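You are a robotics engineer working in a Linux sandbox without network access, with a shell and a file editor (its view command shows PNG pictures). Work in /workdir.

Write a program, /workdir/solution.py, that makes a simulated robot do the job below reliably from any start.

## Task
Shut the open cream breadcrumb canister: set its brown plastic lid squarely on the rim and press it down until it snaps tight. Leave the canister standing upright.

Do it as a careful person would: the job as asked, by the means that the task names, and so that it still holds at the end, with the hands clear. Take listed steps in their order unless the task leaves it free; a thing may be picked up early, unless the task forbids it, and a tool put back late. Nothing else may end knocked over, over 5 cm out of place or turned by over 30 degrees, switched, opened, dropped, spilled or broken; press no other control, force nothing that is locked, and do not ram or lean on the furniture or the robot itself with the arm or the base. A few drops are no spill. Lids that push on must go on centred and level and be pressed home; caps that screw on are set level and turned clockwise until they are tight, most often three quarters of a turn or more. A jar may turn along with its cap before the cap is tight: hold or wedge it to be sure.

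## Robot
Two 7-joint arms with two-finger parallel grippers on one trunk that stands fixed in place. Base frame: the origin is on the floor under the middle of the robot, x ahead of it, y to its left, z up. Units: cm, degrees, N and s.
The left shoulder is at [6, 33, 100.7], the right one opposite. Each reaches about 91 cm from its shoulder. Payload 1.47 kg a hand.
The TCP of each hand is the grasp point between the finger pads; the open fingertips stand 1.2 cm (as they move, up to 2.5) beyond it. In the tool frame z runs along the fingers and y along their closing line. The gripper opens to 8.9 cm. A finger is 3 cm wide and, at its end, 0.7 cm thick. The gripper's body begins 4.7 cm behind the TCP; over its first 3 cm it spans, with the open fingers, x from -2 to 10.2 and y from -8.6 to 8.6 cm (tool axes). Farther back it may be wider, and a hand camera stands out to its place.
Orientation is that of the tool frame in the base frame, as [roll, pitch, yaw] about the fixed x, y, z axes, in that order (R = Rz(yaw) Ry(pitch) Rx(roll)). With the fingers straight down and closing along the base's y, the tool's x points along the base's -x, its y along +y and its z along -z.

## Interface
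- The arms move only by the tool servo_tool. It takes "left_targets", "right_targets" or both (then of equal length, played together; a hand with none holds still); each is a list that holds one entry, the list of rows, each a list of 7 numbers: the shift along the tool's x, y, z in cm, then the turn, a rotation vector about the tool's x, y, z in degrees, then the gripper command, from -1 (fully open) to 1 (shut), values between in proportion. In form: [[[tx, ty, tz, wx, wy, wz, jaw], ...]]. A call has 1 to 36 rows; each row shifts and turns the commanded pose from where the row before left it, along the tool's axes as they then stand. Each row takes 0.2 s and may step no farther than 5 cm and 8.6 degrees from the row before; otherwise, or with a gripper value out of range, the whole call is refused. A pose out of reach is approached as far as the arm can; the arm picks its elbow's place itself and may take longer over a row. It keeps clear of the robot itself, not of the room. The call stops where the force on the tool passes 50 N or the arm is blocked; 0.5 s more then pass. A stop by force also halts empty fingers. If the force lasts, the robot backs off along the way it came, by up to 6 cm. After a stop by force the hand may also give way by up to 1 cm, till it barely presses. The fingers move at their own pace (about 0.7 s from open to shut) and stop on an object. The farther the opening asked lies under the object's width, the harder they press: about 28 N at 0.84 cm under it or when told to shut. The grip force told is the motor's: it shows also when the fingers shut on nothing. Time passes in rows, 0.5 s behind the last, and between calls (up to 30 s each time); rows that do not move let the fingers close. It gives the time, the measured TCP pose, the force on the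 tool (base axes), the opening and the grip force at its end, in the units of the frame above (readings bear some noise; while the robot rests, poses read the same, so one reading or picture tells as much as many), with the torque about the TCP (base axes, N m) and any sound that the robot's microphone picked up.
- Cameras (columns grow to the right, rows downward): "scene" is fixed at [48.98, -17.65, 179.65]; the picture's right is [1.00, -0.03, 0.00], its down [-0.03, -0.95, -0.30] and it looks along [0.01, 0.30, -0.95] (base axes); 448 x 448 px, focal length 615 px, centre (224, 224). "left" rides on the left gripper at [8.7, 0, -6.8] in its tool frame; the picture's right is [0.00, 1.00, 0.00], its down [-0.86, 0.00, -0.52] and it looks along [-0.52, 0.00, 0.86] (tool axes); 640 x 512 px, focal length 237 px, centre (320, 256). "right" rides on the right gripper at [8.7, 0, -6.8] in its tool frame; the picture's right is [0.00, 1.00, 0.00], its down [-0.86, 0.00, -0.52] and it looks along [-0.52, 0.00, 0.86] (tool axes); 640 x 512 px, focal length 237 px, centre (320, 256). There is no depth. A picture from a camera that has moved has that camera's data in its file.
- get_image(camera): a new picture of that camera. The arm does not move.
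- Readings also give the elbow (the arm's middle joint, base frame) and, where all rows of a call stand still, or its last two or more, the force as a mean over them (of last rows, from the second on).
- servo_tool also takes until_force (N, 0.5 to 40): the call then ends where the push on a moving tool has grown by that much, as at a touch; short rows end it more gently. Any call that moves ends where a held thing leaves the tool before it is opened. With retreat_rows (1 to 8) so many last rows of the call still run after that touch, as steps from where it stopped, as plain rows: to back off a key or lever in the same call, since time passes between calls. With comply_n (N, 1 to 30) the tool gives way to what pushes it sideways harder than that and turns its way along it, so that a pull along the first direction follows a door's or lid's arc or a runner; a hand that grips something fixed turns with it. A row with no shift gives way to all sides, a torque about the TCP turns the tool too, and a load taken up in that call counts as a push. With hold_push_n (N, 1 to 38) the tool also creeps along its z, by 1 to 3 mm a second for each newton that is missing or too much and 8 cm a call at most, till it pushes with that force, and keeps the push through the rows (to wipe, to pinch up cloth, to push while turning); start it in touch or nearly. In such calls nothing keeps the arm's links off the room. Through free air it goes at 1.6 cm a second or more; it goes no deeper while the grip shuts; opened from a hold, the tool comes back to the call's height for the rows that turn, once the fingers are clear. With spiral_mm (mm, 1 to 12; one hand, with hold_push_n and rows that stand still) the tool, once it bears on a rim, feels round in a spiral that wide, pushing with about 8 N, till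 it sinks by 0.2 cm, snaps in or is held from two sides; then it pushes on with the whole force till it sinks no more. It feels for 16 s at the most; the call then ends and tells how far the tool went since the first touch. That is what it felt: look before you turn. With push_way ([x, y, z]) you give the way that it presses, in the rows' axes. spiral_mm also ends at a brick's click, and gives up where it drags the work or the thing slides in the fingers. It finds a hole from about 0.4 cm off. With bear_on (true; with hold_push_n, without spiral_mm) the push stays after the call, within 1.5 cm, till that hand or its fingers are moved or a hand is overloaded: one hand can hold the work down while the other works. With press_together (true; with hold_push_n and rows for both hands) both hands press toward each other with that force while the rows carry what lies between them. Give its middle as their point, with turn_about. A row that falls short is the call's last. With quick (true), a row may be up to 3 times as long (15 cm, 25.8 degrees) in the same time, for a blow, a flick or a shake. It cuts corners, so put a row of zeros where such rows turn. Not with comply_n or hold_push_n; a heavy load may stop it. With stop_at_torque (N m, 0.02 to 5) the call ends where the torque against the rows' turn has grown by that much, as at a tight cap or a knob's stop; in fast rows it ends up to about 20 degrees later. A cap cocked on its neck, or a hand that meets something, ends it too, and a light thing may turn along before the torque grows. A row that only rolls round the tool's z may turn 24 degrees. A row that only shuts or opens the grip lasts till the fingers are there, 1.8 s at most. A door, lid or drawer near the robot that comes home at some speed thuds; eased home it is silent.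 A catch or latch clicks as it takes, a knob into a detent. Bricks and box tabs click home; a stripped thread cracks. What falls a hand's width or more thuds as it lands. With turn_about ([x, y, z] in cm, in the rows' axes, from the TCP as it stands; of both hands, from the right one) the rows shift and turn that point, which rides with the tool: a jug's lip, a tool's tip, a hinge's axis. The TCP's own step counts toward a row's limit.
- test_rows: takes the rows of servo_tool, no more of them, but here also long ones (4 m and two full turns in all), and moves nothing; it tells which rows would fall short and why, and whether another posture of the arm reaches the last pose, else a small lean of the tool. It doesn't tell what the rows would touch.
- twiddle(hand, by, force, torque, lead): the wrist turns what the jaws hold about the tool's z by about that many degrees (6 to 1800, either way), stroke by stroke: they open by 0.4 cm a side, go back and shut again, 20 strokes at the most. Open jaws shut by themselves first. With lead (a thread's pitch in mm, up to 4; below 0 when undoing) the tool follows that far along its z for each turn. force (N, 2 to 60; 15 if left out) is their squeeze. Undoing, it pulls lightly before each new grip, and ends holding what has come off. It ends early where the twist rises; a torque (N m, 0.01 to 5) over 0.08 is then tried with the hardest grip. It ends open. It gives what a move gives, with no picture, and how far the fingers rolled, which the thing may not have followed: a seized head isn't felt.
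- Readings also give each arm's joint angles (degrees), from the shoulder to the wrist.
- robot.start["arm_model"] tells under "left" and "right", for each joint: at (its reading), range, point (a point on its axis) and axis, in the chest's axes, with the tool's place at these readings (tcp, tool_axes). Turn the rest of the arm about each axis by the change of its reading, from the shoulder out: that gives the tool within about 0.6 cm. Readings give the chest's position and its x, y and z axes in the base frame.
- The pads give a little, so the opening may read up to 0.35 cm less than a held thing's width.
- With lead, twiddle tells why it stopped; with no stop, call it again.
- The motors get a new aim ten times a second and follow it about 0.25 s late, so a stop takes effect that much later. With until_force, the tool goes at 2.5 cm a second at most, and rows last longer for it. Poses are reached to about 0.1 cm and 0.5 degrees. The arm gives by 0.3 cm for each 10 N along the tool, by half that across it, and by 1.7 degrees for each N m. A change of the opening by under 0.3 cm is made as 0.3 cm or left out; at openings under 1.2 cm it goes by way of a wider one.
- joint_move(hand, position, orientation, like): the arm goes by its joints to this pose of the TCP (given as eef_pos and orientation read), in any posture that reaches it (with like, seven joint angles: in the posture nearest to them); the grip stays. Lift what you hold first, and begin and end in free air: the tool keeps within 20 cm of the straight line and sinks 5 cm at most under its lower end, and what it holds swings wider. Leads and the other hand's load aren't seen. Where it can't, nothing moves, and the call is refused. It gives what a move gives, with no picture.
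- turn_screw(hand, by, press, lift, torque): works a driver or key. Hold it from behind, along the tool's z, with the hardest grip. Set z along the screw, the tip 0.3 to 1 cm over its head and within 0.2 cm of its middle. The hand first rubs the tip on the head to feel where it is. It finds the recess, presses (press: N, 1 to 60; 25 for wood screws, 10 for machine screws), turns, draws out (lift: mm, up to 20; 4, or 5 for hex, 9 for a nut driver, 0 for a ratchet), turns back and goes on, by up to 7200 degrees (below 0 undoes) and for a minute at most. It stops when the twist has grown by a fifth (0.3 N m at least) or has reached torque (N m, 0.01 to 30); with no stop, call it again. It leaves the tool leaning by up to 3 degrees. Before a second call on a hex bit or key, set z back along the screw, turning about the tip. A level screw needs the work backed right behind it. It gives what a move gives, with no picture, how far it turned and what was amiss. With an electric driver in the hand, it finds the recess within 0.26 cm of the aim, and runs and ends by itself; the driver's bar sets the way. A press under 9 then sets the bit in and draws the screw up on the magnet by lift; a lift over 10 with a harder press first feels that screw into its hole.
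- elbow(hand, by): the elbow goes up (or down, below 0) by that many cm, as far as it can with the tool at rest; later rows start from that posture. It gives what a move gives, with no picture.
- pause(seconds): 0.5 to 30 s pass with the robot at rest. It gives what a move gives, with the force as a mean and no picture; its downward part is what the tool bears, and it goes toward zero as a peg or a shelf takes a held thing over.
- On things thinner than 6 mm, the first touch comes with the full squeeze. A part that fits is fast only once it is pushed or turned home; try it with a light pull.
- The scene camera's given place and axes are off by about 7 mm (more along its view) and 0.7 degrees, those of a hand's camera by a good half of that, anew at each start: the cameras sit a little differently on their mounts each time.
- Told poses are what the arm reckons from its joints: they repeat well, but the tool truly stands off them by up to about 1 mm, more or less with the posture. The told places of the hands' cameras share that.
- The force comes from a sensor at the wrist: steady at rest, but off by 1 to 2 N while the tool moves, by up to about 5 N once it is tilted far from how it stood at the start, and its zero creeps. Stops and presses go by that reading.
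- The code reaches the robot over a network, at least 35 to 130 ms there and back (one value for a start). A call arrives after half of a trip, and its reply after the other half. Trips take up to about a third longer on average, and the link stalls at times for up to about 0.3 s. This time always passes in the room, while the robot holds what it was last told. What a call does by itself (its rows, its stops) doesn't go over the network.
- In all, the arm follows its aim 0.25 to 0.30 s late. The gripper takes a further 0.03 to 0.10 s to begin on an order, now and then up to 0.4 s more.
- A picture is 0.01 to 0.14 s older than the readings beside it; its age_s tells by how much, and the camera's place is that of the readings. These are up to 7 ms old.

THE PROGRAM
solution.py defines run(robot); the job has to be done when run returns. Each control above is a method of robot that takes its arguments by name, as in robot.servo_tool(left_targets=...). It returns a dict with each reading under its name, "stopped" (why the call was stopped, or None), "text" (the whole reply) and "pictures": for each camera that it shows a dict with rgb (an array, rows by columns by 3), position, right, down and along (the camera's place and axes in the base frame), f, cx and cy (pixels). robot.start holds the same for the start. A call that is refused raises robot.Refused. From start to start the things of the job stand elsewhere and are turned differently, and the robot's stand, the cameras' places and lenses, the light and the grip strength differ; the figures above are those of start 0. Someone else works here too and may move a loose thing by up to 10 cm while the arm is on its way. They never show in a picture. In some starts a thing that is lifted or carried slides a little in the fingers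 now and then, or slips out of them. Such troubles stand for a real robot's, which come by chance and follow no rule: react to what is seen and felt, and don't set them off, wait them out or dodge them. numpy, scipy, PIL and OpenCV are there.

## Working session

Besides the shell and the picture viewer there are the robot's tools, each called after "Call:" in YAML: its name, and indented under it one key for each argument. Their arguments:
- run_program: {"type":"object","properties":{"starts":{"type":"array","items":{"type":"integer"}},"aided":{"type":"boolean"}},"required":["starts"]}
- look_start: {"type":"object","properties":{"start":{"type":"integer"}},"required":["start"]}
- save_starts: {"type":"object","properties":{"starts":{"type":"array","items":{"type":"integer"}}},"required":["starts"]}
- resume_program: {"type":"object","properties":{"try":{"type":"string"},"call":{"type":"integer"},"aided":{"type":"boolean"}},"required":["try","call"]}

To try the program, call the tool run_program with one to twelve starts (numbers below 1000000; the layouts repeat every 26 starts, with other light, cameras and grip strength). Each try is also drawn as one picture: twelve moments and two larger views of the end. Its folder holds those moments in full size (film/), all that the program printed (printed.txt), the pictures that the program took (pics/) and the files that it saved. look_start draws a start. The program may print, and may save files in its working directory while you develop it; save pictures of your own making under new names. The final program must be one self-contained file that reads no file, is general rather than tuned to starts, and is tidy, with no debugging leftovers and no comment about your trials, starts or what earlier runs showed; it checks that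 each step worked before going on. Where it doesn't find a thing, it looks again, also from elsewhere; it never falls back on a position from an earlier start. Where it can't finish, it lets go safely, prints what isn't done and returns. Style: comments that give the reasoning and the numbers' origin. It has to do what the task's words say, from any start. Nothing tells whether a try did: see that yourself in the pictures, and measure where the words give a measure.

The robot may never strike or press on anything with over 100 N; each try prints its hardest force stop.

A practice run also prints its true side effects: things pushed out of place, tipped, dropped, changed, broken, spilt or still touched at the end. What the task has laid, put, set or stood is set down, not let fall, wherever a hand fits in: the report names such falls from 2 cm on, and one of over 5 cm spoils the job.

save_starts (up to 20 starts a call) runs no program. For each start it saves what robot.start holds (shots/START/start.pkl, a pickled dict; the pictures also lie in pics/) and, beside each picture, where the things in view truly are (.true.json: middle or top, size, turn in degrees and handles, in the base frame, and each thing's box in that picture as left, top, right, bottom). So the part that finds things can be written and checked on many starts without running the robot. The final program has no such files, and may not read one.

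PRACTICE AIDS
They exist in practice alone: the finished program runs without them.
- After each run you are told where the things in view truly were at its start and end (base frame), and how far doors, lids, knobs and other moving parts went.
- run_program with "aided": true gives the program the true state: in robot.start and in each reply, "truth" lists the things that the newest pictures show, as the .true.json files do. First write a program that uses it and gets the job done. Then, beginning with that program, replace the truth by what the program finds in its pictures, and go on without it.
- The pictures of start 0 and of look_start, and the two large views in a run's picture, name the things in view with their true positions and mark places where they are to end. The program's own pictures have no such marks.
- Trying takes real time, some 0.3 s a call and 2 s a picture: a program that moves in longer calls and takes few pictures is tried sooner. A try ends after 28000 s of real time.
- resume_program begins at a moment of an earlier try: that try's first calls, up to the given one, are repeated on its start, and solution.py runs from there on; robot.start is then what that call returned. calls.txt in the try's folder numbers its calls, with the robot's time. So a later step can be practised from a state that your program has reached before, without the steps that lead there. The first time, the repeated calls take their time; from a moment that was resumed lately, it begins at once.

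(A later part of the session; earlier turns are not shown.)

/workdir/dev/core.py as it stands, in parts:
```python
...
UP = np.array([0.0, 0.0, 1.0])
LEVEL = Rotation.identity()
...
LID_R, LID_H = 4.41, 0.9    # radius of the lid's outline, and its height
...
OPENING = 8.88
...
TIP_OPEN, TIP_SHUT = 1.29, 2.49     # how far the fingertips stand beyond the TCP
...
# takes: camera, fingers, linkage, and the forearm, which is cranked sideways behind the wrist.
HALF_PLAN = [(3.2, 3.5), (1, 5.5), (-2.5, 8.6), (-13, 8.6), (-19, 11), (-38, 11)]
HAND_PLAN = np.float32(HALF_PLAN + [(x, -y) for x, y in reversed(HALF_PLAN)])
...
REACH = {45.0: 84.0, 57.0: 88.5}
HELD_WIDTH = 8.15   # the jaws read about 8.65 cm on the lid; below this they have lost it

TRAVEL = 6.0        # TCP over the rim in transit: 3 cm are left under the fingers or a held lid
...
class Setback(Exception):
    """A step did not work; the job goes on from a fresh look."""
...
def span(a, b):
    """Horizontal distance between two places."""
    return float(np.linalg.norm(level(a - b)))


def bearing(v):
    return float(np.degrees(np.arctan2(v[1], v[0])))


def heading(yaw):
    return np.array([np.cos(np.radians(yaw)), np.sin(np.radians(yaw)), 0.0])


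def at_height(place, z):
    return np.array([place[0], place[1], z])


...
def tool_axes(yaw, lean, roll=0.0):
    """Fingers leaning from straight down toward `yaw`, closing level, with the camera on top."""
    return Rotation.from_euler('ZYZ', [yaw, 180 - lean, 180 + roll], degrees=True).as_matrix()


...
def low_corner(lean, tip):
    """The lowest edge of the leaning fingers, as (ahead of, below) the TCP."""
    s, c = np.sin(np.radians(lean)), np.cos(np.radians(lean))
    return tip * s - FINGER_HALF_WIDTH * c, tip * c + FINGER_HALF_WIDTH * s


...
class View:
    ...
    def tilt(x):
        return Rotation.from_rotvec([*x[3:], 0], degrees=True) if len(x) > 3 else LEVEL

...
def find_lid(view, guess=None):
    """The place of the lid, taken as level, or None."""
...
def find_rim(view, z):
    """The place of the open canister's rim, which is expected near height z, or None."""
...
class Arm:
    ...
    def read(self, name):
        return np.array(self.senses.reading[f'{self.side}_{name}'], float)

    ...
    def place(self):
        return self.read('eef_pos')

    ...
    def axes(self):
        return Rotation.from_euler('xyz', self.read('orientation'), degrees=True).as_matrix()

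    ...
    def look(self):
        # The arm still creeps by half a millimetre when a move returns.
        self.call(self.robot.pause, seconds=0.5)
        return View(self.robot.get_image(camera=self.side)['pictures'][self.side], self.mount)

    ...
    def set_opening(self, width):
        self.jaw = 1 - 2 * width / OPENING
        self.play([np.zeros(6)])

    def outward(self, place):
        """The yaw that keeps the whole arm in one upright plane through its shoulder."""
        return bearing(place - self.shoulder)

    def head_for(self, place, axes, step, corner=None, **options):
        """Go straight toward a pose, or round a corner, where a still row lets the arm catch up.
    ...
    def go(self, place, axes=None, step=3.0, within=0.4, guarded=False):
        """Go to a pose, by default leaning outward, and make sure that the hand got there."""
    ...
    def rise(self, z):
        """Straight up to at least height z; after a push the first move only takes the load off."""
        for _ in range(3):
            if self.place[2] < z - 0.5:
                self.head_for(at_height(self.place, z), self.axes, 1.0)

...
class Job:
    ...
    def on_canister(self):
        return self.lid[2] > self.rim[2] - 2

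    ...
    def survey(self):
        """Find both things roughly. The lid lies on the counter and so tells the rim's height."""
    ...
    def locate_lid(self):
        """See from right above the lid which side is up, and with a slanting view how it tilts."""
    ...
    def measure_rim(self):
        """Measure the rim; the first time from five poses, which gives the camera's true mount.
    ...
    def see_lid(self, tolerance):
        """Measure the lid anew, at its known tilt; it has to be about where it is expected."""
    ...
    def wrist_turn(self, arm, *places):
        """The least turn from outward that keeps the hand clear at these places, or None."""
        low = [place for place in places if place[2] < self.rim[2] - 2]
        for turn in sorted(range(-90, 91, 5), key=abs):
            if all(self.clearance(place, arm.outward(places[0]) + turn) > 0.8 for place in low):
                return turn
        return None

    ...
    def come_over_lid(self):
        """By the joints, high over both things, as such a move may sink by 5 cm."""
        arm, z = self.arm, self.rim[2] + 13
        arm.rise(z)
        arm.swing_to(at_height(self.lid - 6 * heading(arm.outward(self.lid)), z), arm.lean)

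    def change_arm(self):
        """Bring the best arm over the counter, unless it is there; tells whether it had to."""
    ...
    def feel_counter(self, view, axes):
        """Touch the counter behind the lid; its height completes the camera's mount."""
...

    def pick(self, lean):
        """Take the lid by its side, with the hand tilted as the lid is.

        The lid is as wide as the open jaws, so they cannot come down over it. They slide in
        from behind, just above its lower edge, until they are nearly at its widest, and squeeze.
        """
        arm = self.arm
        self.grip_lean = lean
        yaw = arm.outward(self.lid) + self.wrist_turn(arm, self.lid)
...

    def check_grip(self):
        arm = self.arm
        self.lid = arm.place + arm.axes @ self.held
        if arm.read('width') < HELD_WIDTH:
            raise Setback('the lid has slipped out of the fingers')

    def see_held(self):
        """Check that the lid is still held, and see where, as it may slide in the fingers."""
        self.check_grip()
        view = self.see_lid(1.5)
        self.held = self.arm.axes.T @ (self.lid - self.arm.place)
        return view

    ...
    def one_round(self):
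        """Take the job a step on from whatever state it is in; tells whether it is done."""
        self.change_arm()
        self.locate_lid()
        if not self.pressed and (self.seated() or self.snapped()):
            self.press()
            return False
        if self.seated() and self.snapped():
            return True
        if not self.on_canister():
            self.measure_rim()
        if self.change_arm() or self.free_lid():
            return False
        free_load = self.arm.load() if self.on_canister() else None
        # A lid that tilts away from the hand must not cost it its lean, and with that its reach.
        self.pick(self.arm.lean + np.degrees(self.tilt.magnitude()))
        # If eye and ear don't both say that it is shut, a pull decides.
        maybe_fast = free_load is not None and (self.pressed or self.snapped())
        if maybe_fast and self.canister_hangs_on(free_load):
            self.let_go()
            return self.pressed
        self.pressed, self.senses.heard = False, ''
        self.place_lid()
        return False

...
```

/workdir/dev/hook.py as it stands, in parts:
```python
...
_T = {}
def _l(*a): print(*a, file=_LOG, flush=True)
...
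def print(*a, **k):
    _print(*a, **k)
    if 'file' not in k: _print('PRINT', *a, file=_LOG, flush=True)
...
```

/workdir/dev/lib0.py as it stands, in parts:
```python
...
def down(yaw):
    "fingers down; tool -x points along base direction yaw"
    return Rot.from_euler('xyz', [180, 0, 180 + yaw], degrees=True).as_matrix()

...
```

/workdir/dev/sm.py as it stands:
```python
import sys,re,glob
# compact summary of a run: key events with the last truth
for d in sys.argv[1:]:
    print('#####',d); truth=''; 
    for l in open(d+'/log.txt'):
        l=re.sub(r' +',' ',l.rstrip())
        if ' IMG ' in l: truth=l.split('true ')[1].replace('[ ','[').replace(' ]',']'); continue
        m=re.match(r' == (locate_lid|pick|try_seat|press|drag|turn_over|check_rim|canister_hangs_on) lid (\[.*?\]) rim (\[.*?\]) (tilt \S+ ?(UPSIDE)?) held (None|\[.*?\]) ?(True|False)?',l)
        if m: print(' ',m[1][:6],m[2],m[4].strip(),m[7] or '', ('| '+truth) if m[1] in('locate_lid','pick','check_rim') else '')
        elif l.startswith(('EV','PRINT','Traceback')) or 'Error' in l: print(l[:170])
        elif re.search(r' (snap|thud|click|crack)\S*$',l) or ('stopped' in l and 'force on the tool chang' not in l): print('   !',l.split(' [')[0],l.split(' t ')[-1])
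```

```bash
cd /workdir; python dev/sm.py runs/034_start8 runs/035_start8 runs/037_start62 | cut -c1-150; tail -8 runs/036_start8/log.txt | cut -c1-200; grep -E "^(42|7[0-9]) " runs/037_start62/log.txt | sed 's/  */ /g; s/q \[[^]]*\]//' | cut -c1-200
```

```text
##### runs/034_start8
  locate [ 52.37 -14.33 90.62] tilt 0.0  | lid [52.3 -14.1 90.9 0.] rim [63.8 6.7 102. 0.]
  pick [ 52.37 -14.17 90.81] tilt 0.0  | lid [52.3 -14.2 91. 0.] rim [63.8 6.7 102. 0.]
PRINT release from -2.6 True
PRINT Starting over, as test.
  locate [ 63.74 6.68 102.33] tilt 0.4  | lid [63.8 6.7 102.5 0.] rim [63.8 6.7 102. 0.]
   ! 59 press servo l n6 {'hold_pu': 25} 94.3 snap
  press [ 63.74 6.68 102.33] tilt 0.4  
  locate [ 63.82 6.7 102.21] tilt 1.1  | lid [63.8 6.7 102.4 0.] rim [63.8 6.7 102. 0.]
PRINT Done: the lid is snapped tight and the canister stands upright.
##### runs/035_start8
  locate [ 52.36 -14.33 90.62] tilt 0.0  | lid [52.3 -14.1 90.9 0.] rim [63.8 6.7 102. 0.]
  pick [ 52.35 -14.19 90.82] tilt 0.0  | lid [52.3 -14.2 91. 0.] rim [63.8 6.7 102. 0.]
PRINT release from -6.5
PRINT Starting over, as test.
  locate [ 63.49 6.82 102.58] tilt 4.0  | lid [63.6 6.8 102.8 4.] rim [63.8 6.7 102. 0.]
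  pick [ 63.58 6.72 102.59] tilt 0.0  | lid [63.6 6.7 102.8 5.] rim [63.8 6.7 102. 0.]
  try_se [ 63.67 6.66 102.3 ] tilt 0.0 True 
  locate [ 63.76 6.66 102.32] tilt 0.8  | lid [63.8 6.6 102.5 0.] rim [63.7 6.7 102. 0.]
   ! 98 press servo l n6 {'hold_pu': 25} 141.0 snap
  press [ 63.76 6.66 102.32] tilt 0.8  
  locate [ 63.73 6.68 102.21] tilt 0.0  | lid [63.8 6.6 102.4 0.] rim [63.8 6.6 102. 0.]
PRINT Done: the lid is snapped tight and the canister stands upright.
##### runs/037_start62
  locate [52.68 0.3 90.62] tilt 0.0  | lid [52.3 0. 90.9 0.] rim [72.7 21.1 102. 0.]
  pick [52.33 0.11 90.81] tilt 0.0  | lid [52.4 0. 91. 0.] rim [72.7 21.1 102. 0.]
   ! 43 place_lid/carry servo l n15 72.0 stopped in row 9 (left hand): the held thing left the tool;
PRINT Starting over, as the lid has slipped out of the fingers.
  locate [55.35 3.17 90.82] tilt 0.0  | lid [55.4 3.1 90.9 0.] rim [72.7 21.1 102. 0.]
  pick [55.43 3.13 90.76] tilt 0.0  | lid [55.5 3.1 91. 0.] rim [72.7 21.1 102. 0.]
  try_se [ 72.63 21.1 102.35] tilt 0.0 True 
  locate [ 72.6 21.07 102.29] tilt 0.4  | lid [72.6 21.1 102.5 0.] rim [72.7 21.1 102. 0.]
   ! 100 press servo l n6 {'hold_pu': 25} 165.1 snap
  press [ 72.6 21.07 102.29] tilt 0.4  
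  locate [ 72.71 21.12 102.19] tilt 0.6  | lid [72.7 21.1 102.4 0.] rim [72.7 21.1 102. 0.]
PRINT Done: the lid is snapped tight and the canister stands upright.
43 place_lid/carry/carry servo l n10  [ 62.69   7.16 105.25] [179.9 -45.1 -24.4] F [-1.   0.9 -0.5] w 8.64 q [25, 3, -1, 121, 0, 12, 0] t 74.2  
  == carry lid [ 63.75   6.66 103.93] rim [ 63.74   6.69 102.05] tilt 0.0  held [-0.11  0.01  1.77] None 
44 place_lid/carry servo l n6  [ 62.63   7.23 110.77] [179.9 -45.1 -24.4] F [-0.9  1.  -0.6] w 8.64 q [25, 0, -1, 115, 0, 20, 0] t 76.1  
45 place_lid/carry servo l n1  [ 62.62   7.23 110.76] [179.9 -45.1 -24.4] F [-1.1  1.  -0.6] w 8.89 q [25, 0, -1, 115, 0, 20, 0] t 77.0  
PRINT Not done: the canister is not shut, as test.
47 clear_hand/let_go servo l n1  [ 62.62   7.23 110.76] [179.9 -45.1 -24.4] F [-1.   0.8 -0.6] w 8.89 q [25, 0, -1, 115, 0, 20, 0] t 79.5  
48  servo l n5  [ 62.64   7.25 115.79] [179.9 -45.1 -24.4] F [-0.7  0.6 -0.3] w 8.89 q [25, -2, 0, 108, 0, 28, 0] t 81.1  
49  joint l   [ 34.94  40.01 123.68] [180.  -15.1  13.4] F [-0.5  0.2 -0.5] w 8.89 q [-14, -38, 0, 109, 0, 94, 0] t 83.4  
42 place_lid/canister_unmoved/scene IMG scene true lid [52.4 0. 91. 0. ] rim [ 72.7 21.1 102. 0. ]
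71 pick/see_lid IMG left true lid [55.4 3.1 90.9 0. ] rim [ 72.7 21.1 102. 0. ]
72 pick servo l n1 [54.42 3.72 92.01] [179.8 -45.1 -31.1] F [0.3 0.1 0.8] w 8.73  t 119.7 
74 pick/see_held/see_lid IMG left true lid [55.5 3.1 91. 0. ] rim [ 72.7 21.1 102. 0. ]
75 place_lid/canister_unmoved/scene IMG scene true lid [55.5 3.1 91. 0. ] rim [ 72.7 21.1 102. 0. ]
76 place_lid/carry servo l n12 [63.72 13.23 94.02] [-180. -44.9 -18.9] F [ 0.1 0.1 -0.3] w 8.55  t 127.6 
77 place_lid/carry servo l n9 [ 71.38 21.37 105.12] [179.9 -45.1 -10. ] F [ 0. 0.3 -0.2] w 8.55  t 130.2 
78 place_lid/try_seat servo l n2 {'until_f': 8.0} [ 71.44 21.16 104.52] [179.9 -45.1 -10.1] F [ 0.2 0.3 -0.5] w 8.55  t 131.3 
79 place_lid/try_seat servo l n1 {'until_f': 8.0} [ 71.48 21.37 104.6 ] [-180. -44.5 -10.2] F [ 0.1 -0.3 -0.4] w 8.55  t 132.2 
```

```bash
cd /workdir; cat > dev/x13.py <<'EOF'

# deeper grips on the counter
def _state(J, tag):
    A = J.arm; v = A.look(); lid = find_lid(v, J.lid)
    yaw = bearing(A.axes[:, 2]); d = lid - A.place
    _l('EV', tag, 'w', A.read('width'), 'g', A.read('grasp_force'), 'F', A.read('wrist_force'), 'rel', np.array([d @ heading(yaw), d @ heading(yaw + 90), d[2]]), 'true', _T['lid'])
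    J.lid = at_height(lid, J.lid[2])
def _run(robot):
    J = Job(robot); J.survey(); J.change_arm(); J.locate_lid(); J.measure_rim(); A = J.arm
    for k in range(6):
        J.wrist_turn = lambda *a: (0, 4, 8, 11, 0, 6)[k]
        J.pick(45); _state(J, 'pick')
        R = A.axes; a = heading(bearing(R[:, 2])); p = A.place
        A.set_opening(OPENING)
        if k < 4:
            A.head_for(p + 1.4 * a, R, 0.1); _state(J, ' slid')
        else:
            A.head_for(p + 1.0 * UP, R, 0.3); A.go(p + UP + 1.4 * a, R, step=0.3, within=0.05)
            s = A.head_for(p + 1.4 * a, R, 0.05, until_force=12); _l('EV  down', A.place[2] - p[2], s); _state(J, ' down')
        A.set_opening(7.6); _state(J, ' shut')
        A.set_opening(OPENING); _state(J, ' open')
        A.head_for(A.place - 4 * a, R, 0.2); _state(J, ' back')
        J.held = None; A.rise(J.rim[2] + TRAVEL)
EOF
cat dev/core.py dev/hook.py dev/x13.py > solution.py
```

```text
(no output)
```

Call:
run_program:
  starts: [8,10]
  aided: true

```text
start 8: the program crashed; ended at 193 s after 122 calls; force stops 0; side effects: crumb can/cap is still touched; picture: runs/038_start8/film.png
truly, at the start (base frame, cm): breadcrumb canister middle [63.8, 6.7, 96.0], turned -6.0 degrees; breadcrumb canister lid middle [52.3, -14.1, 90.4], turned -135.0 degrees
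truly, at the end (base frame, cm): breadcrumb canister middle [63.8, 6.7, 96.0], turned -6.0 degrees; breadcrumb canister lid middle [47.8, -11.1, 93.0], turned -130.0 degrees; top right drawer unit drawer middle [60.7, -18.3, 78.1], slid to 0.0 (shut 0.0, open 47.5); second right drawer unit drawer middle [60.7, -18.3, 63.7], slid to 0.0 (shut 0.0, open 47.5); baking tray middle [78.8, -26.5, 90.9], turned -135.0 degrees
truly, parts that move: top right drawer unit drawer slides from 0 (shut) to 475 (open) mm: 0 at the start, 0 to 0 on the way, 0 at the end; second right drawer unit drawer slides from 0 (shut) to 475 (open) mm: 0 at the start, 0 to 0 on the way, 0 at the end; third right drawer unit drawer slides from 0 (shut) to 475 (open) mm: 0 at the start, 0 to 0 on the way, 0 at the end
Traceback (most recent call last):
  File "solution.py", line 1099, in run
    try: _run(_Spy(robot))
         ~~~~^^^^^^^^^^^^^
  File "solution.py", line 1112, in _run
    J.pick(45); _state(J, 'pick')
    ~~~~~~^^^^
  File "solution.py", line 1084, in _w
    out = f(self, *a, **k)
  File "solution.py", line 754, in pick
    view = self.see_lid(1.0)
  File "solution.py", line 643, in see_lid
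    raise Setback('the lid is not where it should be')
<run_path>.Setback: the lid is not where it should be

start 10: the program ran to its end; ended at 346 s after 215 calls; force stops 0; side effects: crumb can/cap is still touched; picture: runs/038_start10/film.png
truly, at the start (base frame, cm): breadcrumb canister middle [72.7, 21.1, 96.0], turned -165.0 degrees; breadcrumb canister lid middle [52.3, 0.0, 90.4], turned -135.0 degrees
truly, at the end (base frame, cm): breadcrumb canister middle [72.7, 21.1, 96.0], turned -165.0 degrees; breadcrumb canister lid middle [50.6, 0.7, 106.2], turned -139.0 degrees; top right drawer unit drawer middle [60.7, -4.1, 78.1], slid to 0.0 (shut 0.0, open 47.5); baking tray middle [78.8, -12.4, 90.9], turned -135.0 degrees
truly, parts that move: top right drawer unit drawer slides from 0 (shut) to 475 (open) mm: 0 at the start, 0 to 0 on the way, 0 at the end; second right drawer unit drawer slides from 0 (shut) to 475 (open) mm: 0 at the start, 0 to 0 on the way, 0 at the end; third right drawer unit drawer slides from 0 (shut) to 475 (open) mm: 0 at the start, 0 to 0 on the way, 0 at the end
```

```bash
cd /workdir; for d in runs/038*; do echo "## $d"; grep -E "^EV|Error|Setback" $d/log.txt | sed 's/  */ /g' | cut -c1-150; done
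```

```text
## runs/038_start10
EV pick w 8.76 g 27.8 F [ 0.1 -0.3 0.6] rel [ 1.1 -0.02 -1.29] true [52.3 0. 91. 0. ]
EV slid w 8.88 g 0.0 F [-0.2 0. -0.1] rel [-0.17 -0.01 -1.29] true [52.4 -0.1 90.9 0. ]
EV shut w 8.84 g 27.8 F [ 0.1 -0.1 0.8] rel [-0.14 -0. -1.32] true [52.5 -0.1 91. 0. ]
EV open w 8.88 g 0.1 F [0. 0. 0.] rel [-0.15 0. -1.33] true [52.5 -0.1 90.9 0. ]
EV back w 8.88 g 0.0 F [ 0.1 -0.2 0.2] rel [ 3.7 0.04 -1.26] true [52.4 -0.1 90.9 0. ]
EV pick w 8.63 g 26.6 F [ 0.2 -0.3 3. ] rel [ 1.23 0.04 -1.31] true [52.6 -0.2 91. 0. ]
EV slid w 8.88 g 0.1 F [ 0. 0. -0.1] rel [-0.1 -0. -1.36] true [52.6 -0.3 90.9 0. ]
EV shut w 8.88 g 28.0 F [ 0.6 -0.4 1.4] rel [-0.07 -0. -1.38] true [52.6 -0.3 91. 0. ]
EV open w 8.88 g 0.1 F [ 0.1 0.1 -0.2] rel [-0.06 -0.01 -1.34] true [52.6 -0.3 90.9 0. ]
EV back w 8.88 g 0.1 F [-0.1 -0.2 -0.2] rel [ 3.83 -0.05 -1.2 ] true [52.6 -0.3 90.9 0. ]
EV pick w 8.63 g 26.4 F [ 0.1 -0.5 1.5] rel [ 1.12 -0.02 -1.28] true [52.7 -0.3 91. 0. ]
EV slid w 8.93 g 0.2 F [ 0.2 -0.4 0. ] rel [ 0.43 -0.02 -1.29] true [53.2 -0.6 90.9 0. ]
EV shut w 8.88 g 24.7 F [ 0.4 -0.9 1.2] rel [ 0.47 -0.01 -1.33] true [53.3 -0.7 91. 0. ]
EV open w 8.88 g 0.1 F [-0.3 0. -0.1] rel [ 0.42 -0.02 -1.34] true [53.3 -0.6 90.9 0. ]
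EV back w 8.88 g 0.1 F [ 0. -0.3 -0.3] rel [ 4.31 -0.03 -1.32] true [53.3 -0.6 90.9 0. ]
EV pick w 8.71 g 27.8 F [0.2 0. 0.2] rel [ 1.15 -0.01 -1.28] true [53.4 -0.7 90.9 0. ]
EV slid w 8.93 g 0.4 F [-0.3 -0.2 -0.2] rel [ 0.38 -0.07 -1.26] true [54. -1. 91. 0.]
EV shut w 8.84 g 23.5 F [-0.2 -0.2 2.3] rel [ 0.48 0.01 -1.4 ] true [54.1 -1. 91. 1. ]
EV open w 8.88 g 0.0 F [-0.4 -0.2 -0.3] rel [ 0.48 -0.03 -1.33] true [54.1 -1. 90.9 0. ]
EV back w 8.88 g 0.0 F [ 0.2 -0.1 -0.5] rel [ 4.45 -0.01 -1.41] true [54.1 -1. 90.9 0. ]
EV pick w 8.76 g 27.4 F [ 0. -0.2 1. ] rel [ 1.08 0.02 -1.31] true [54.1 -1.1 90.9 0. ]
EV down 0.12000000000000455 None
EV down w 8.88 g 0.0 F [-0.1 -0.2 -0.4] rel [-0.34 0. -1.45] true [54.1 -1.1 90.9 0. ]
EV shut w 8.84 g 28.0 F [ 0.3 -0.3 0.8] rel [-0.32 -0. -1.48] true [54.1 -1.1 90.9 0. ]
EV open w 8.88 g 0.1 F [ 0.1 -0.1 -0.3] rel [-0.32 -0.01 -1.48] true [54.1 -1.1 90.9 0. ]
EV back w 8.88 g 0.0 F [-0.1 -0.1 -0.4] rel [ 3.51 -0.03 -1.44] true [54.1 -1.1 90.9 0. ]
EV pick w 8.63 g 25.7 F [0.2 0. 0.7] rel [ 1.16 -0.02 -1.25] true [54.1 -1.2 91. 0. ]
EV down 0.2600000000000051 None
EV down w 8.93 g 0.4 F [0.2 0.1 2.3] rel [-0.23 -0.01 -1.51] true [54.1 -1.2 90.9 0. ]
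EV shut w 8.93 g 25.2 F [-0.5 0.3 3.2] rel [-0.19 -0. -1.54] true [54.1 -1.2 91. 0. ]
EV open w 8.93 g 0.6 F [0.2 0.1 2.2] rel [-0.22 -0.02 -1.51] true [54.1 -1.2 91. 0. ]
EV back w 8.93 g 0.1 F [ 0. -0.2 -0.6] rel [-0.22 -0.03 -1.4 ] true [50.7 0.7 91. 0. ]
## runs/038_start8
EV pick w 8.68 g 24.7 F [-1.1 0.5 0.2] rel [ 1.12 -0.05 -1.19] true [ 52.4 -14.2 91. 0. ]
EV slid w 8.89 g 0.2 F [-0.8 1. 0. ] rel [ 0.39 -0.07 -1.21] true [ 52.9 -14.7 90.9 0. ]
EV shut w 8.89 g 26.2 F [-0.6 0.9 0.9] rel [ 0.41 -0.07 -1.24] true [ 52.9 -14.7 91. 0. ]
EV open w 8.89 g 0.0 F [-0.7 1. 0.2] rel [ 0.41 -0.07 -1.23] true [ 52.9 -14.7 90.9 0. ]
EV back w 8.89 g 0.0 F [-0.7 0.5 0. ] rel [ 4.28 -0.03 -1.21] true [ 52.9 -14.7 90.9 0. ]
EV pick w 8.68 g 25.3 F [-0.7 0.7 1.4] rel [ 1.13 -0.03 -1.2 ] true [ 52.9 -14.7 91. 0. ]
EV slid w 8.93 g 0.3 F [-1. 0.6 0.1] rel [ 0.39 -0. -1.21] true [ 53.5 -15.1 90.9 0. ]
EV shut w 8.89 g 22.8 F [-0.8 0.4 2.1] rel [ 0.45 -0.04 -1.23] true [ 53.5 -15.1 91. 0. ]
EV open w 8.89 g 0.0 F [-1.1 0.7 0.4] rel [ 0.48 -0.01 -1.16] true [ 53.5 -15.2 90.9 0. ]
EV back w 8.89 g 0.0 F [-1.2 0.3 0.1] rel [ 4.41 -0.02 -1.21] true [ 53.5 -15.2 90.9 0. ]
EV pick w 8.68 g 25.4 F [-1.1 0.6 0.2] rel [ 1.19 -0.08 -1.28] true [ 53.5 -15.3 91. 0. ]
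EV slid w 8.89 g 0.7 F [-1.1 0.3 -0.1] rel [ 0.29 0. -1.32] true [ 53.9 -15.5 91. 0. ]
EV shut w 8.89 g 23.1 F [-1. 0.2 0.5] rel [ 0.31 0.01 -1.35] true [ 53.9 -15.6 91. 0. ]
EV open w 8.93 g 0.1 F [-1.4 0.5 0.3] rel [ 0.31 -0.02 -1.25] true [ 53.9 -15.6 90.9 0. ]
EV back w 8.93 g 1.1 F [-1.1 0.6 -0.2] rel [ 0.35 -0. -1.26] true [ 50.8 -13.3 91. 0. ]
 raise Setback('the lid is not where it should be')
<run_path>.Setback: the lid is not where it should be
```

```bash
cd /workdir; cp dev/core.py dev/core_v3.py; python - <<'EOF'
s = open('dev/core.py').read()
def rep(a, b):
    global s
    assert s.count(a) == 1, (s.count(a), a)
    s = s.replace(a, b)
rep("HALF_PLAN = [(3.2, 3.5), (1, 5.5), (-2.5, 8.6), (-13, 8.6), (-19, 11), (-38, 11)]",
    "HALF_PLAN = [(3.6, 3.5), (1.4, 5.5), (-2.1, 8.6), (-13, 8.6), (-19, 11), (-38, 11)]")
rep("HELD_WIDTH = 8.15   # the jaws read about 8.65 cm on the lid; below this they have lost it",
    "HELD_WIDTH = 8.15   # the jaws read 8.6 to 8.85 cm on the lid; below this they have lost it")
a = s.index("    def pick(self, lean):"); b = s.index("    def check_grip(self):")
s = s[:a] + '''    def squeeze(self):
        """Close the jaws on the lid, and see where it then is in them."""
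        arm = self.arm
        # Well under the lid's width for the full squeeze, but not shut: the tips would grow
        # by 1.2 cm into the counter if the lid got away.
        arm.set_opening(7.6)
        if arm.read('width') < 8.45:
            raise Setback('the grip on the lid is too shallow')
        self.held = arm.axes.T @ (self.lid - arm.place)
        self.see_held()

    def deepen_grip(self, advance):
        """Once a squeeze has centred the lid, the jaws can slide on without pushing it away.

        Its widest would stick in the open jaws, so they give some back if they cannot close at all.
        """
        arm = self.arm
        for shift in (advance, -0.3):
            arm.set_opening(OPENING)
            self.held, wide_open = None, arm.read('width')
            arm.head_for(arm.place + shift * heading(bearing(arm.axes[:, 2])), arm.axes, 0.1)
            self.squeeze()
            if arm.read('width') < wide_open - 0.02:
                return

    def pick(self, lean):
        """Take the lid by its side, with the hand tilted as the lid is.

        The lid is as wide as the open jaws, so they cannot come down over it. They slide in
        from behind, just above its lower edge, until they are nearly at its widest, and squeeze.
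        """
        arm = self.arm
        self.grip_lean = lean
        yaw = arm.outward(self.lid) + self.wrist_turn(arm, self.lid)
        axes = self.tilt.as_matrix() @ tool_axes(yaw, lean)
        corner_ahead, corner_below = low_corner(lean, TIP_OPEN)
        gap = 0.15                  # the tips come 0.06 cm lower as they close on the lid
        # With the lid this far ahead of the TCP, the fingers' ends are at its top edge's middle.
        lead = corner_ahead + (LID_H - gap) / np.tan(np.radians(lean))

        def grip_place(back):
            offset = (corner_below + gap - LID_H) * UP - (lead + back) * heading(yaw)
            return self.lid + self.tilt.apply(offset)

        arm.go(at_height(grip_place(3.5), self.rim[2] + TRAVEL), axes)
        # The canister tips at half a newton, which no guard would feel: look before going down.
        rim = find_rim(arm.look(), self.rim[2])
        if rim is not None and span(rim, self.rim) > 1.5 and not self.on_canister():
            raise Setback('the canister has been moved')
        arm.go(grip_place(3.5) + 2.5 * UP, axes, guarded=True)
        view = self.see_lid(1.0)
        self.missed_at = self.lid
        if not self.on_canister():
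            self.feel_counter(view, axes)
        arm.go(grip_place(3), axes, step=0.5, within=0.1, guarded=self.on_canister())
        # 0.45 cm short, the pads still have 0.1 cm of room each, as much as the aim may be off.
        arm.go(grip_place(0.45), axes, step=0.3, within=0.1, guarded=True)
        self.see_lid(0.7)
        self.squeeze()
        # That will do to shift or turn it; for the lift to the rim it gets a safer hold.
        if not (self.on_canister() or self.upside_down):
            self.deepen_grip((self.lid - arm.place) @ heading(yaw) - lead)
        self.tilt, self.missed_at, arm.height_doubt = LEVEL, None, 0.4

''' + s[b:]
rep('''        self.change_arm()
        self.locate_lid()
''', '''        # Straight moves may swing the elbow out sideways, where the arm follows less exactly.
        if not self.change_arm() and abs(self.arm.read('joint angles')[2]) > 60:
            self.come_over_lid()
        self.locate_lid()
''')
open('dev/core.py', 'w').write(s)
EOF
awk 'length > 100' dev/core.py; cat dev/core.py dev/hook.py > solution.py
```

```text
(no output)
```

Call:
run_program:
  starts: [52,53,54,55,57,58,59,60,62,63,78,79]
  aided: true

```text
start 52: the program ran to its end; ended at 129 s after 87 calls; force stops 0; side effects: none; picture: runs/039_start52/film.png
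truly, at the start (base frame, cm): breadcrumb canister middle [67.5, 14.9, 96.0], turned 174.0 degrees; breadcrumb canister lid middle [55.9, -10.6, 90.4], turned -135.0 degrees
truly, at the end (base frame, cm): breadcrumb canister middle [67.5, 14.8, 96.0], turned 174.0 degrees
truly, parts that move: top right drawer unit drawer slides from 0 (shut) to 475 (open) mm: 0 at the start, 0 to 0 on the way, 0 at the end; second right drawer unit drawer slides from 0 (shut) to 475 (open) mm: 0 at the start, 0 to 0 on the way, 0 at the end; third right drawer unit drawer slides from 0 (shut) to 475 (open) mm: 0 at the start, 0 to 0 on the way, 0 at the end
Done: the lid is snapped tight and the canister stands upright.

start 53: the program ran to its end; ended at 132 s after 80 calls; force stops 0; side effects: none; picture: runs/039_start53/film.png
truly, at the start (base frame, cm): breadcrumb canister middle [84.4, 6.6, 96.0], turned -85.0 degrees; breadcrumb canister lid middle [52.3, -14.1, 90.4], turned -135.0 degrees
truly, at the end (base frame, cm): breadcrumb canister middle [84.4, 6.6, 96.0], turned -85.0 degrees
truly, parts that move: top right drawer unit drawer slides from 0 (shut) to 475 (open) mm: 0 at the start, 0 to 0 on the way, 0 at the end; second right drawer unit drawer slides from 0 (shut) to 475 (open) mm: 0 at the start, 0 to 0 on the way, 0 at the end; third right drawer unit drawer slides from 0 (shut) to 475 (open) mm: 0 at the start, 0 to 0 on the way, 0 at the end
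Done: the lid is snapped tight and the canister stands upright.

start 54: the program ran to its end; ended at 118 s after 86 calls; force stops 0; side effects: none; picture: runs/039_start54/film.png
truly, at the start (base frame, cm): breadcrumb canister middle [54.0, 4.7, 96.0], turned 151.0 degrees; breadcrumb canister lid middle [45.3, -7.1, 90.4], turned -135.0 degrees; top right drawer unit drawer middle [53.6, -11.2, 78.1], slid to 0.0 (shut 0.0, open 47.5); baking tray middle [71.8, -19.4, 90.9], turned -135.0 degrees
truly, at the end (base frame, cm): breadcrumb canister middle [54.1, 4.6, 96.0], turned 151.0 degrees
truly, parts that move: top right drawer unit drawer slides from 0 (shut) to 475 (open) mm: 0 at the start, 0 to 0 on the way, 0 at the end
Done: the lid is snapped tight and the canister stands upright.

start 55: the program ran to its end; ended at 123 s after 82 calls; force stops 0; side effects: none; picture: runs/039_start55/film.png
truly, at the start (base frame, cm): breadcrumb canister middle [53.3, 2.8, 96.0], turned 138.0 degrees; breadcrumb canister lid middle [45.3, -7.1, 90.4], turned -135.0 degrees
truly, at the end (base frame, cm): breadcrumb canister middle [53.3, 2.9, 96.0], turned 138.0 degrees
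truly, parts that move: top right drawer unit drawer slides from 0 (shut) to 475 (open) mm: 0 at the start, 0 to 0 on the way, 0 at the end; second right drawer unit drawer slides from 0 (shut) to 475 (open) mm: 0 at the start, 0 to 0 on the way, 0 at the end; third right drawer unit drawer slides from 0 (shut) to 475 (open) mm: 0 at the start, 0 to 0 on the way, 0 at the end
Done: the lid is snapped tight and the canister stands upright.

start 57: the program ran to its end; ended at 135 s after 90 calls; force stops 0; side effects: none; picture: runs/039_start57/film.png
truly, at the start (base frame, cm): breadcrumb canister middle [72.1, 14.5, 96.0], turned 176.0 degrees; breadcrumb canister lid middle [55.9, -10.6, 90.4], turned -135.0 degrees
truly, at the end (base frame, cm): breadcrumb canister middle [72.1, 14.5, 96.0], turned 176.0 degrees
truly, parts that move: top right drawer unit drawer slides from 0 (shut) to 475 (open) mm: 0 at the start, 0 to 0 on the way, 0 at the end; second right drawer unit drawer slides from 0 (shut) to 475 (open) mm: 0 at the start, 0 to 0 on the way, 0 at the end; third right drawer unit drawer slides from 0 (shut) to 475 (open) mm: 0 at the start, 0 to 0 on the way, 0 at the end
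Done: the lid is snapped tight and the canister stands upright.

start 58: the program ran to its end; ended at 136 s after 87 calls; force stops 0; side effects: none; picture: runs/039_start58/film.png
truly, at the start (base frame, cm): breadcrumb canister middle [63.7, 10.5, 96.0], turned 36.0 degrees; breadcrumb canister lid middle [48.8, -10.6, 90.4], turned -135.0 degrees
truly, at the end (base frame, cm): breadcrumb canister middle [63.7, 10.5, 96.0], turned 36.0 degrees
truly, parts that move: top right drawer unit drawer slides from 0 (shut) to 475 (open) mm: 0 at the start, 0 to 0 on the way, 0 at the end; second right drawer unit drawer slides from 0 (shut) to 475 (open) mm: 0 at the start, 0 to 0 on the way, 0 at the end
Done: the lid is snapped tight and the canister stands upright.

start 59: the program ran to its end; ended at 123 s after 78 calls; force stops 0; side effects: none; picture: runs/039_start59/film.png
truly, at the start (base frame, cm): breadcrumb canister middle [66.4, -8.5, 96.0], turned 69.0 degrees; breadcrumb canister lid middle [52.3, -14.1, 90.4], turned -135.0 degrees
truly, at the end (base frame, cm): breadcrumb canister middle [66.4, -8.5, 96.0], turned 69.0 degrees
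truly, parts that move: top right drawer unit drawer slides from 0 (shut) to 475 (open) mm: 0 at the start, 0 to 0 on the way, 0 at the end; second right drawer unit drawer slides from 0 (shut) to 475 (open) mm: 0 at the start, 0 to 0 on the way, 0 at the end; third right drawer unit drawer slides from 0 (shut) to 475 (open) mm: 0 at the start, 0 to 0 on the way, 0 at the end
Done: the lid is snapped tight and the canister stands upright.

start 60: the program ran to its end; ended at 124 s after 88 calls; force stops 0; side effects: none; picture: runs/039_start60/film.png
truly, at the start (base frame, cm): breadcrumb canister middle [63.8, 6.6, 96.0], turned -6.0 degrees; breadcrumb canister lid middle [52.3, -14.1, 90.4], turned -135.0 degrees
truly, at the end (base frame, cm): breadcrumb canister middle [63.8, 6.6, 96.0], turned -6.0 degrees
truly, parts that move: top right drawer unit drawer slides from 0 (shut) to 475 (open) mm: 0 at the start, 0 to 0 on the way, 0 at the end; second right drawer unit drawer slides from 0 (shut) to 475 (open) mm: 0 at the start, 0 to 0 on the way, 0 at the end; third right drawer unit drawer slides from 0 (shut) to 475 (open) mm: 0 at the start, 0 to 0 on the way, 0 at the end
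Done: the lid is snapped tight and the canister stands upright.

start 62: the program ran to its end; ended at 134 s after 89 calls; force stops 0; side effects: none; picture: runs/039_start62/film.png
truly, at the start (base frame, cm): breadcrumb canister middle [72.7, 21.1, 96.0], turned -165.0 degrees; breadcrumb canister lid middle [52.3, 0.0, 90.4], turned -135.0 degrees
truly, at the end (base frame, cm): breadcrumb canister middle [72.7, 21.1, 96.0], turned -165.0 degrees
truly, parts that move: top right drawer unit drawer slides from 0 (shut) to 475 (open) mm: 0 at the start, 0 to 0 on the way, 0 at the end; second right drawer unit drawer slides from 0 (shut) to 475 (open) mm: 0 at the start, 0 to 0 on the way, 0 at the end; third right drawer unit drawer slides from 0 (shut) to 475 (open) mm: 0 at the start, 0 to 0 on the way, 0 at the end
Done: the lid is snapped tight and the canister stands upright.

start 63: the program ran to its end; ended at 126 s after 84 calls; force stops 0; side effects: none; picture: runs/039_start63/film.png
truly, at the start (base frame, cm): breadcrumb canister middle [51.2, 54.8, 96.0], turned -46.0 degrees; breadcrumb canister lid middle [47.0, 32.0, 90.4], turned -90.0 degrees
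truly, at the end (base frame, cm): breadcrumb canister middle [51.2, 54.8, 96.0], turned -46.0 degrees; breadcrumb canister lid middle [51.2, 54.8, 101.9], turned -66.0 degrees
truly, parts that move: top right drawer unit drawer slides from 0 (shut) to 475 (open) mm: 0 at the start, 0 to 0 on the way, 0 at the end; second right drawer unit drawer slides from 0 (shut) to 475 (open) mm: 0 at the start, 0 to 0 on the way, 0 at the end; third right drawer unit drawer slides from 0 (shut) to 475 (open) mm: 0 at the start, 0 to 0 on the way, 0 at the end
Done: the lid is snapped tight and the canister stands upright.

start 78: the program ran to its end; ended at 134 s after 92 calls; force stops 0; side effects: none; picture: runs/039_start78/film.png
truly, at the start (base frame, cm): breadcrumb canister middle [67.5, 14.9, 96.0], turned 174.0 degrees; breadcrumb canister lid middle [55.9, -10.6, 90.4], turned -135.0 degrees
truly, at the end (base frame, cm): breadcrumb canister middle [67.5, 14.9, 96.0], turned 174.0 degrees
truly, parts that move: top right drawer unit drawer slides from 0 (shut) to 475 (open) mm: 0 at the start, 0 to 0 on the way, 0 at the end; second right drawer unit drawer slides from 0 (shut) to 475 (open) mm: 0 at the start, 0 to 0 on the way, 0 at the end; third right drawer unit drawer slides from 0 (shut) to 475 (open) mm: 0 at the start, 0 to 0 on the way, 0 at the end
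Done: the lid is snapped tight and the canister stands upright.

start 79: the program ran to its end; ended at 138 s after 83 calls; force stops 0; side effects: none; picture: runs/039_start79/film.png
truly, at the start (base frame, cm): breadcrumb canister middle [84.4, 6.6, 96.0], turned -85.0 degrees; breadcrumb canister lid middle [52.3, -14.1, 90.4], turned -135.0 degrees
truly, at the end (base frame, cm): breadcrumb canister middle [84.4, 6.6, 96.0], turned -85.0 degrees
truly, parts that move: top right drawer unit drawer slides from 0 (shut) to 475 (open) mm: 0 at the start, 0 to 0 on the way, 0 at the end; second right drawer unit drawer slides from 0 (shut) to 475 (open) mm: 0 at the start, 0 to 0 on the way, 0 at the end; third right drawer unit drawer slides from 0 (shut) to 475 (open) mm: 0 at the start, 0 to 0 on the way, 0 at the end
Done: the lid is snapped tight and the canister stands upright.
```

```bash
cd /workdir; cat > dev/sm3.py <<'EOF'
import sys,re
for d in sys.argv[1:]:
    out=[]; last=None
    for l in open(d+'/log.txt'):
        m=re.match(r'\d+ (\S*) servo .* w (\S+) q (\[.*?\]) t \S+ ?(.*)',l)
        if m:
            w=float(m[2]); who=m[1].split('/')[-1]
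            if w!=last: out.append(f'{who[:5]}:{w}')
            if 'snap' in m[4]: out.append('SNAP@'+who[:5])
            last=w
        m=re.match(r' +== pick .* held (\[.*?\])',l)
        if m: out.append('held'+re.sub(r' +',' ',m[1]))
        m=re.match(r' +== try_seat .*(True|False)',l)
        if m: out.append('seat'+m[1][0])
        if l.startswith('PRINT'): out.append(l[6:30].strip())
    print(d[5:],' '.join(out[1:]))
EOF
python dev/sm3.py runs/039*
```

```text
039_start52 squee:8.71 deepe:8.89 squee:8.79 held[-0.45 -0. 1.42] seatT let_g:8.89 finge:0.0 SNAP@press press:8.89 Done: the lid is snapped
039_start53 squee:8.64 deepe:8.89 squee:8.71 held[-0.51 0.03 1.4 ] seatT let_g:8.89 finge:0.0 SNAP@press press:8.89 Done: the lid is snapped
039_start54 squee:8.6 deepe:8.88 squee:8.76 held[-0.52 0.12 1.42] seatT let_g:8.88 finge:0.0 SNAP@press press:8.88 Done: the lid is snapped
039_start55 squee:8.68 deepe:8.87 squee:8.8 held[-0.37 -0.03 1.38] seatT let_g:8.87 finge:0.0 SNAP@press press:8.87 Done: the lid is snapped
039_start57 squee:8.68 deepe:8.88 squee:8.8 held[-0.37 -0.04 1.34] seatT let_g:8.88 finge:0.0 SNAP@press press:8.88 Done: the lid is snapped
039_start58 squee:8.65 deepe:8.88 squee:8.81 held[-0.53 0.01 1.34] try_s:8.75 seatT let_g:8.88 finge:0.0 SNAP@press press:8.88 Done: the lid is snapped
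039_start59 squee:8.75 deepe:8.89 squee:8.86 held[-0.45 -0.05 1.37] seatT let_g:8.89 finge:0.0 SNAP@press press:8.89 Done: the lid is snapped
039_start60 squee:8.64 deepe:8.88 squee:8.72 held[-0.48 -0.01 1.44] seatT let_g:8.88 finge:0.0 SNAP@press press:8.88 Done: the lid is snapped
039_start62 squee:8.7 deepe:8.88 squee:8.84 held[-0.41 -0.07 1.3 ] carry:8.81 seatT let_g:8.88 finge:0.0 SNAP@press press:8.84 Done: the lid is snapped
039_start63 squee:8.68 deepe:8.89 squee:8.86 held[-0.45 0.06 1.34] carry:8.68 seatT let_g:8.89 finge:0.0 SNAP@press press:8.89 Done: the lid is snapped
039_start78 squee:8.64 deepe:8.89 squee:8.75 held[-0.47 0.06 1.41] seatT let_g:8.89 SNAP@let_g finge:0.0 press:8.89 Done: the lid is snapped
039_start79 squee:8.68 deepe:8.87 squee:8.8 held[-0.5 0.01 1.38] seatT let_g:8.87 finge:0.0 SNAP@press press:8.87 Done: the lid is snapped
```

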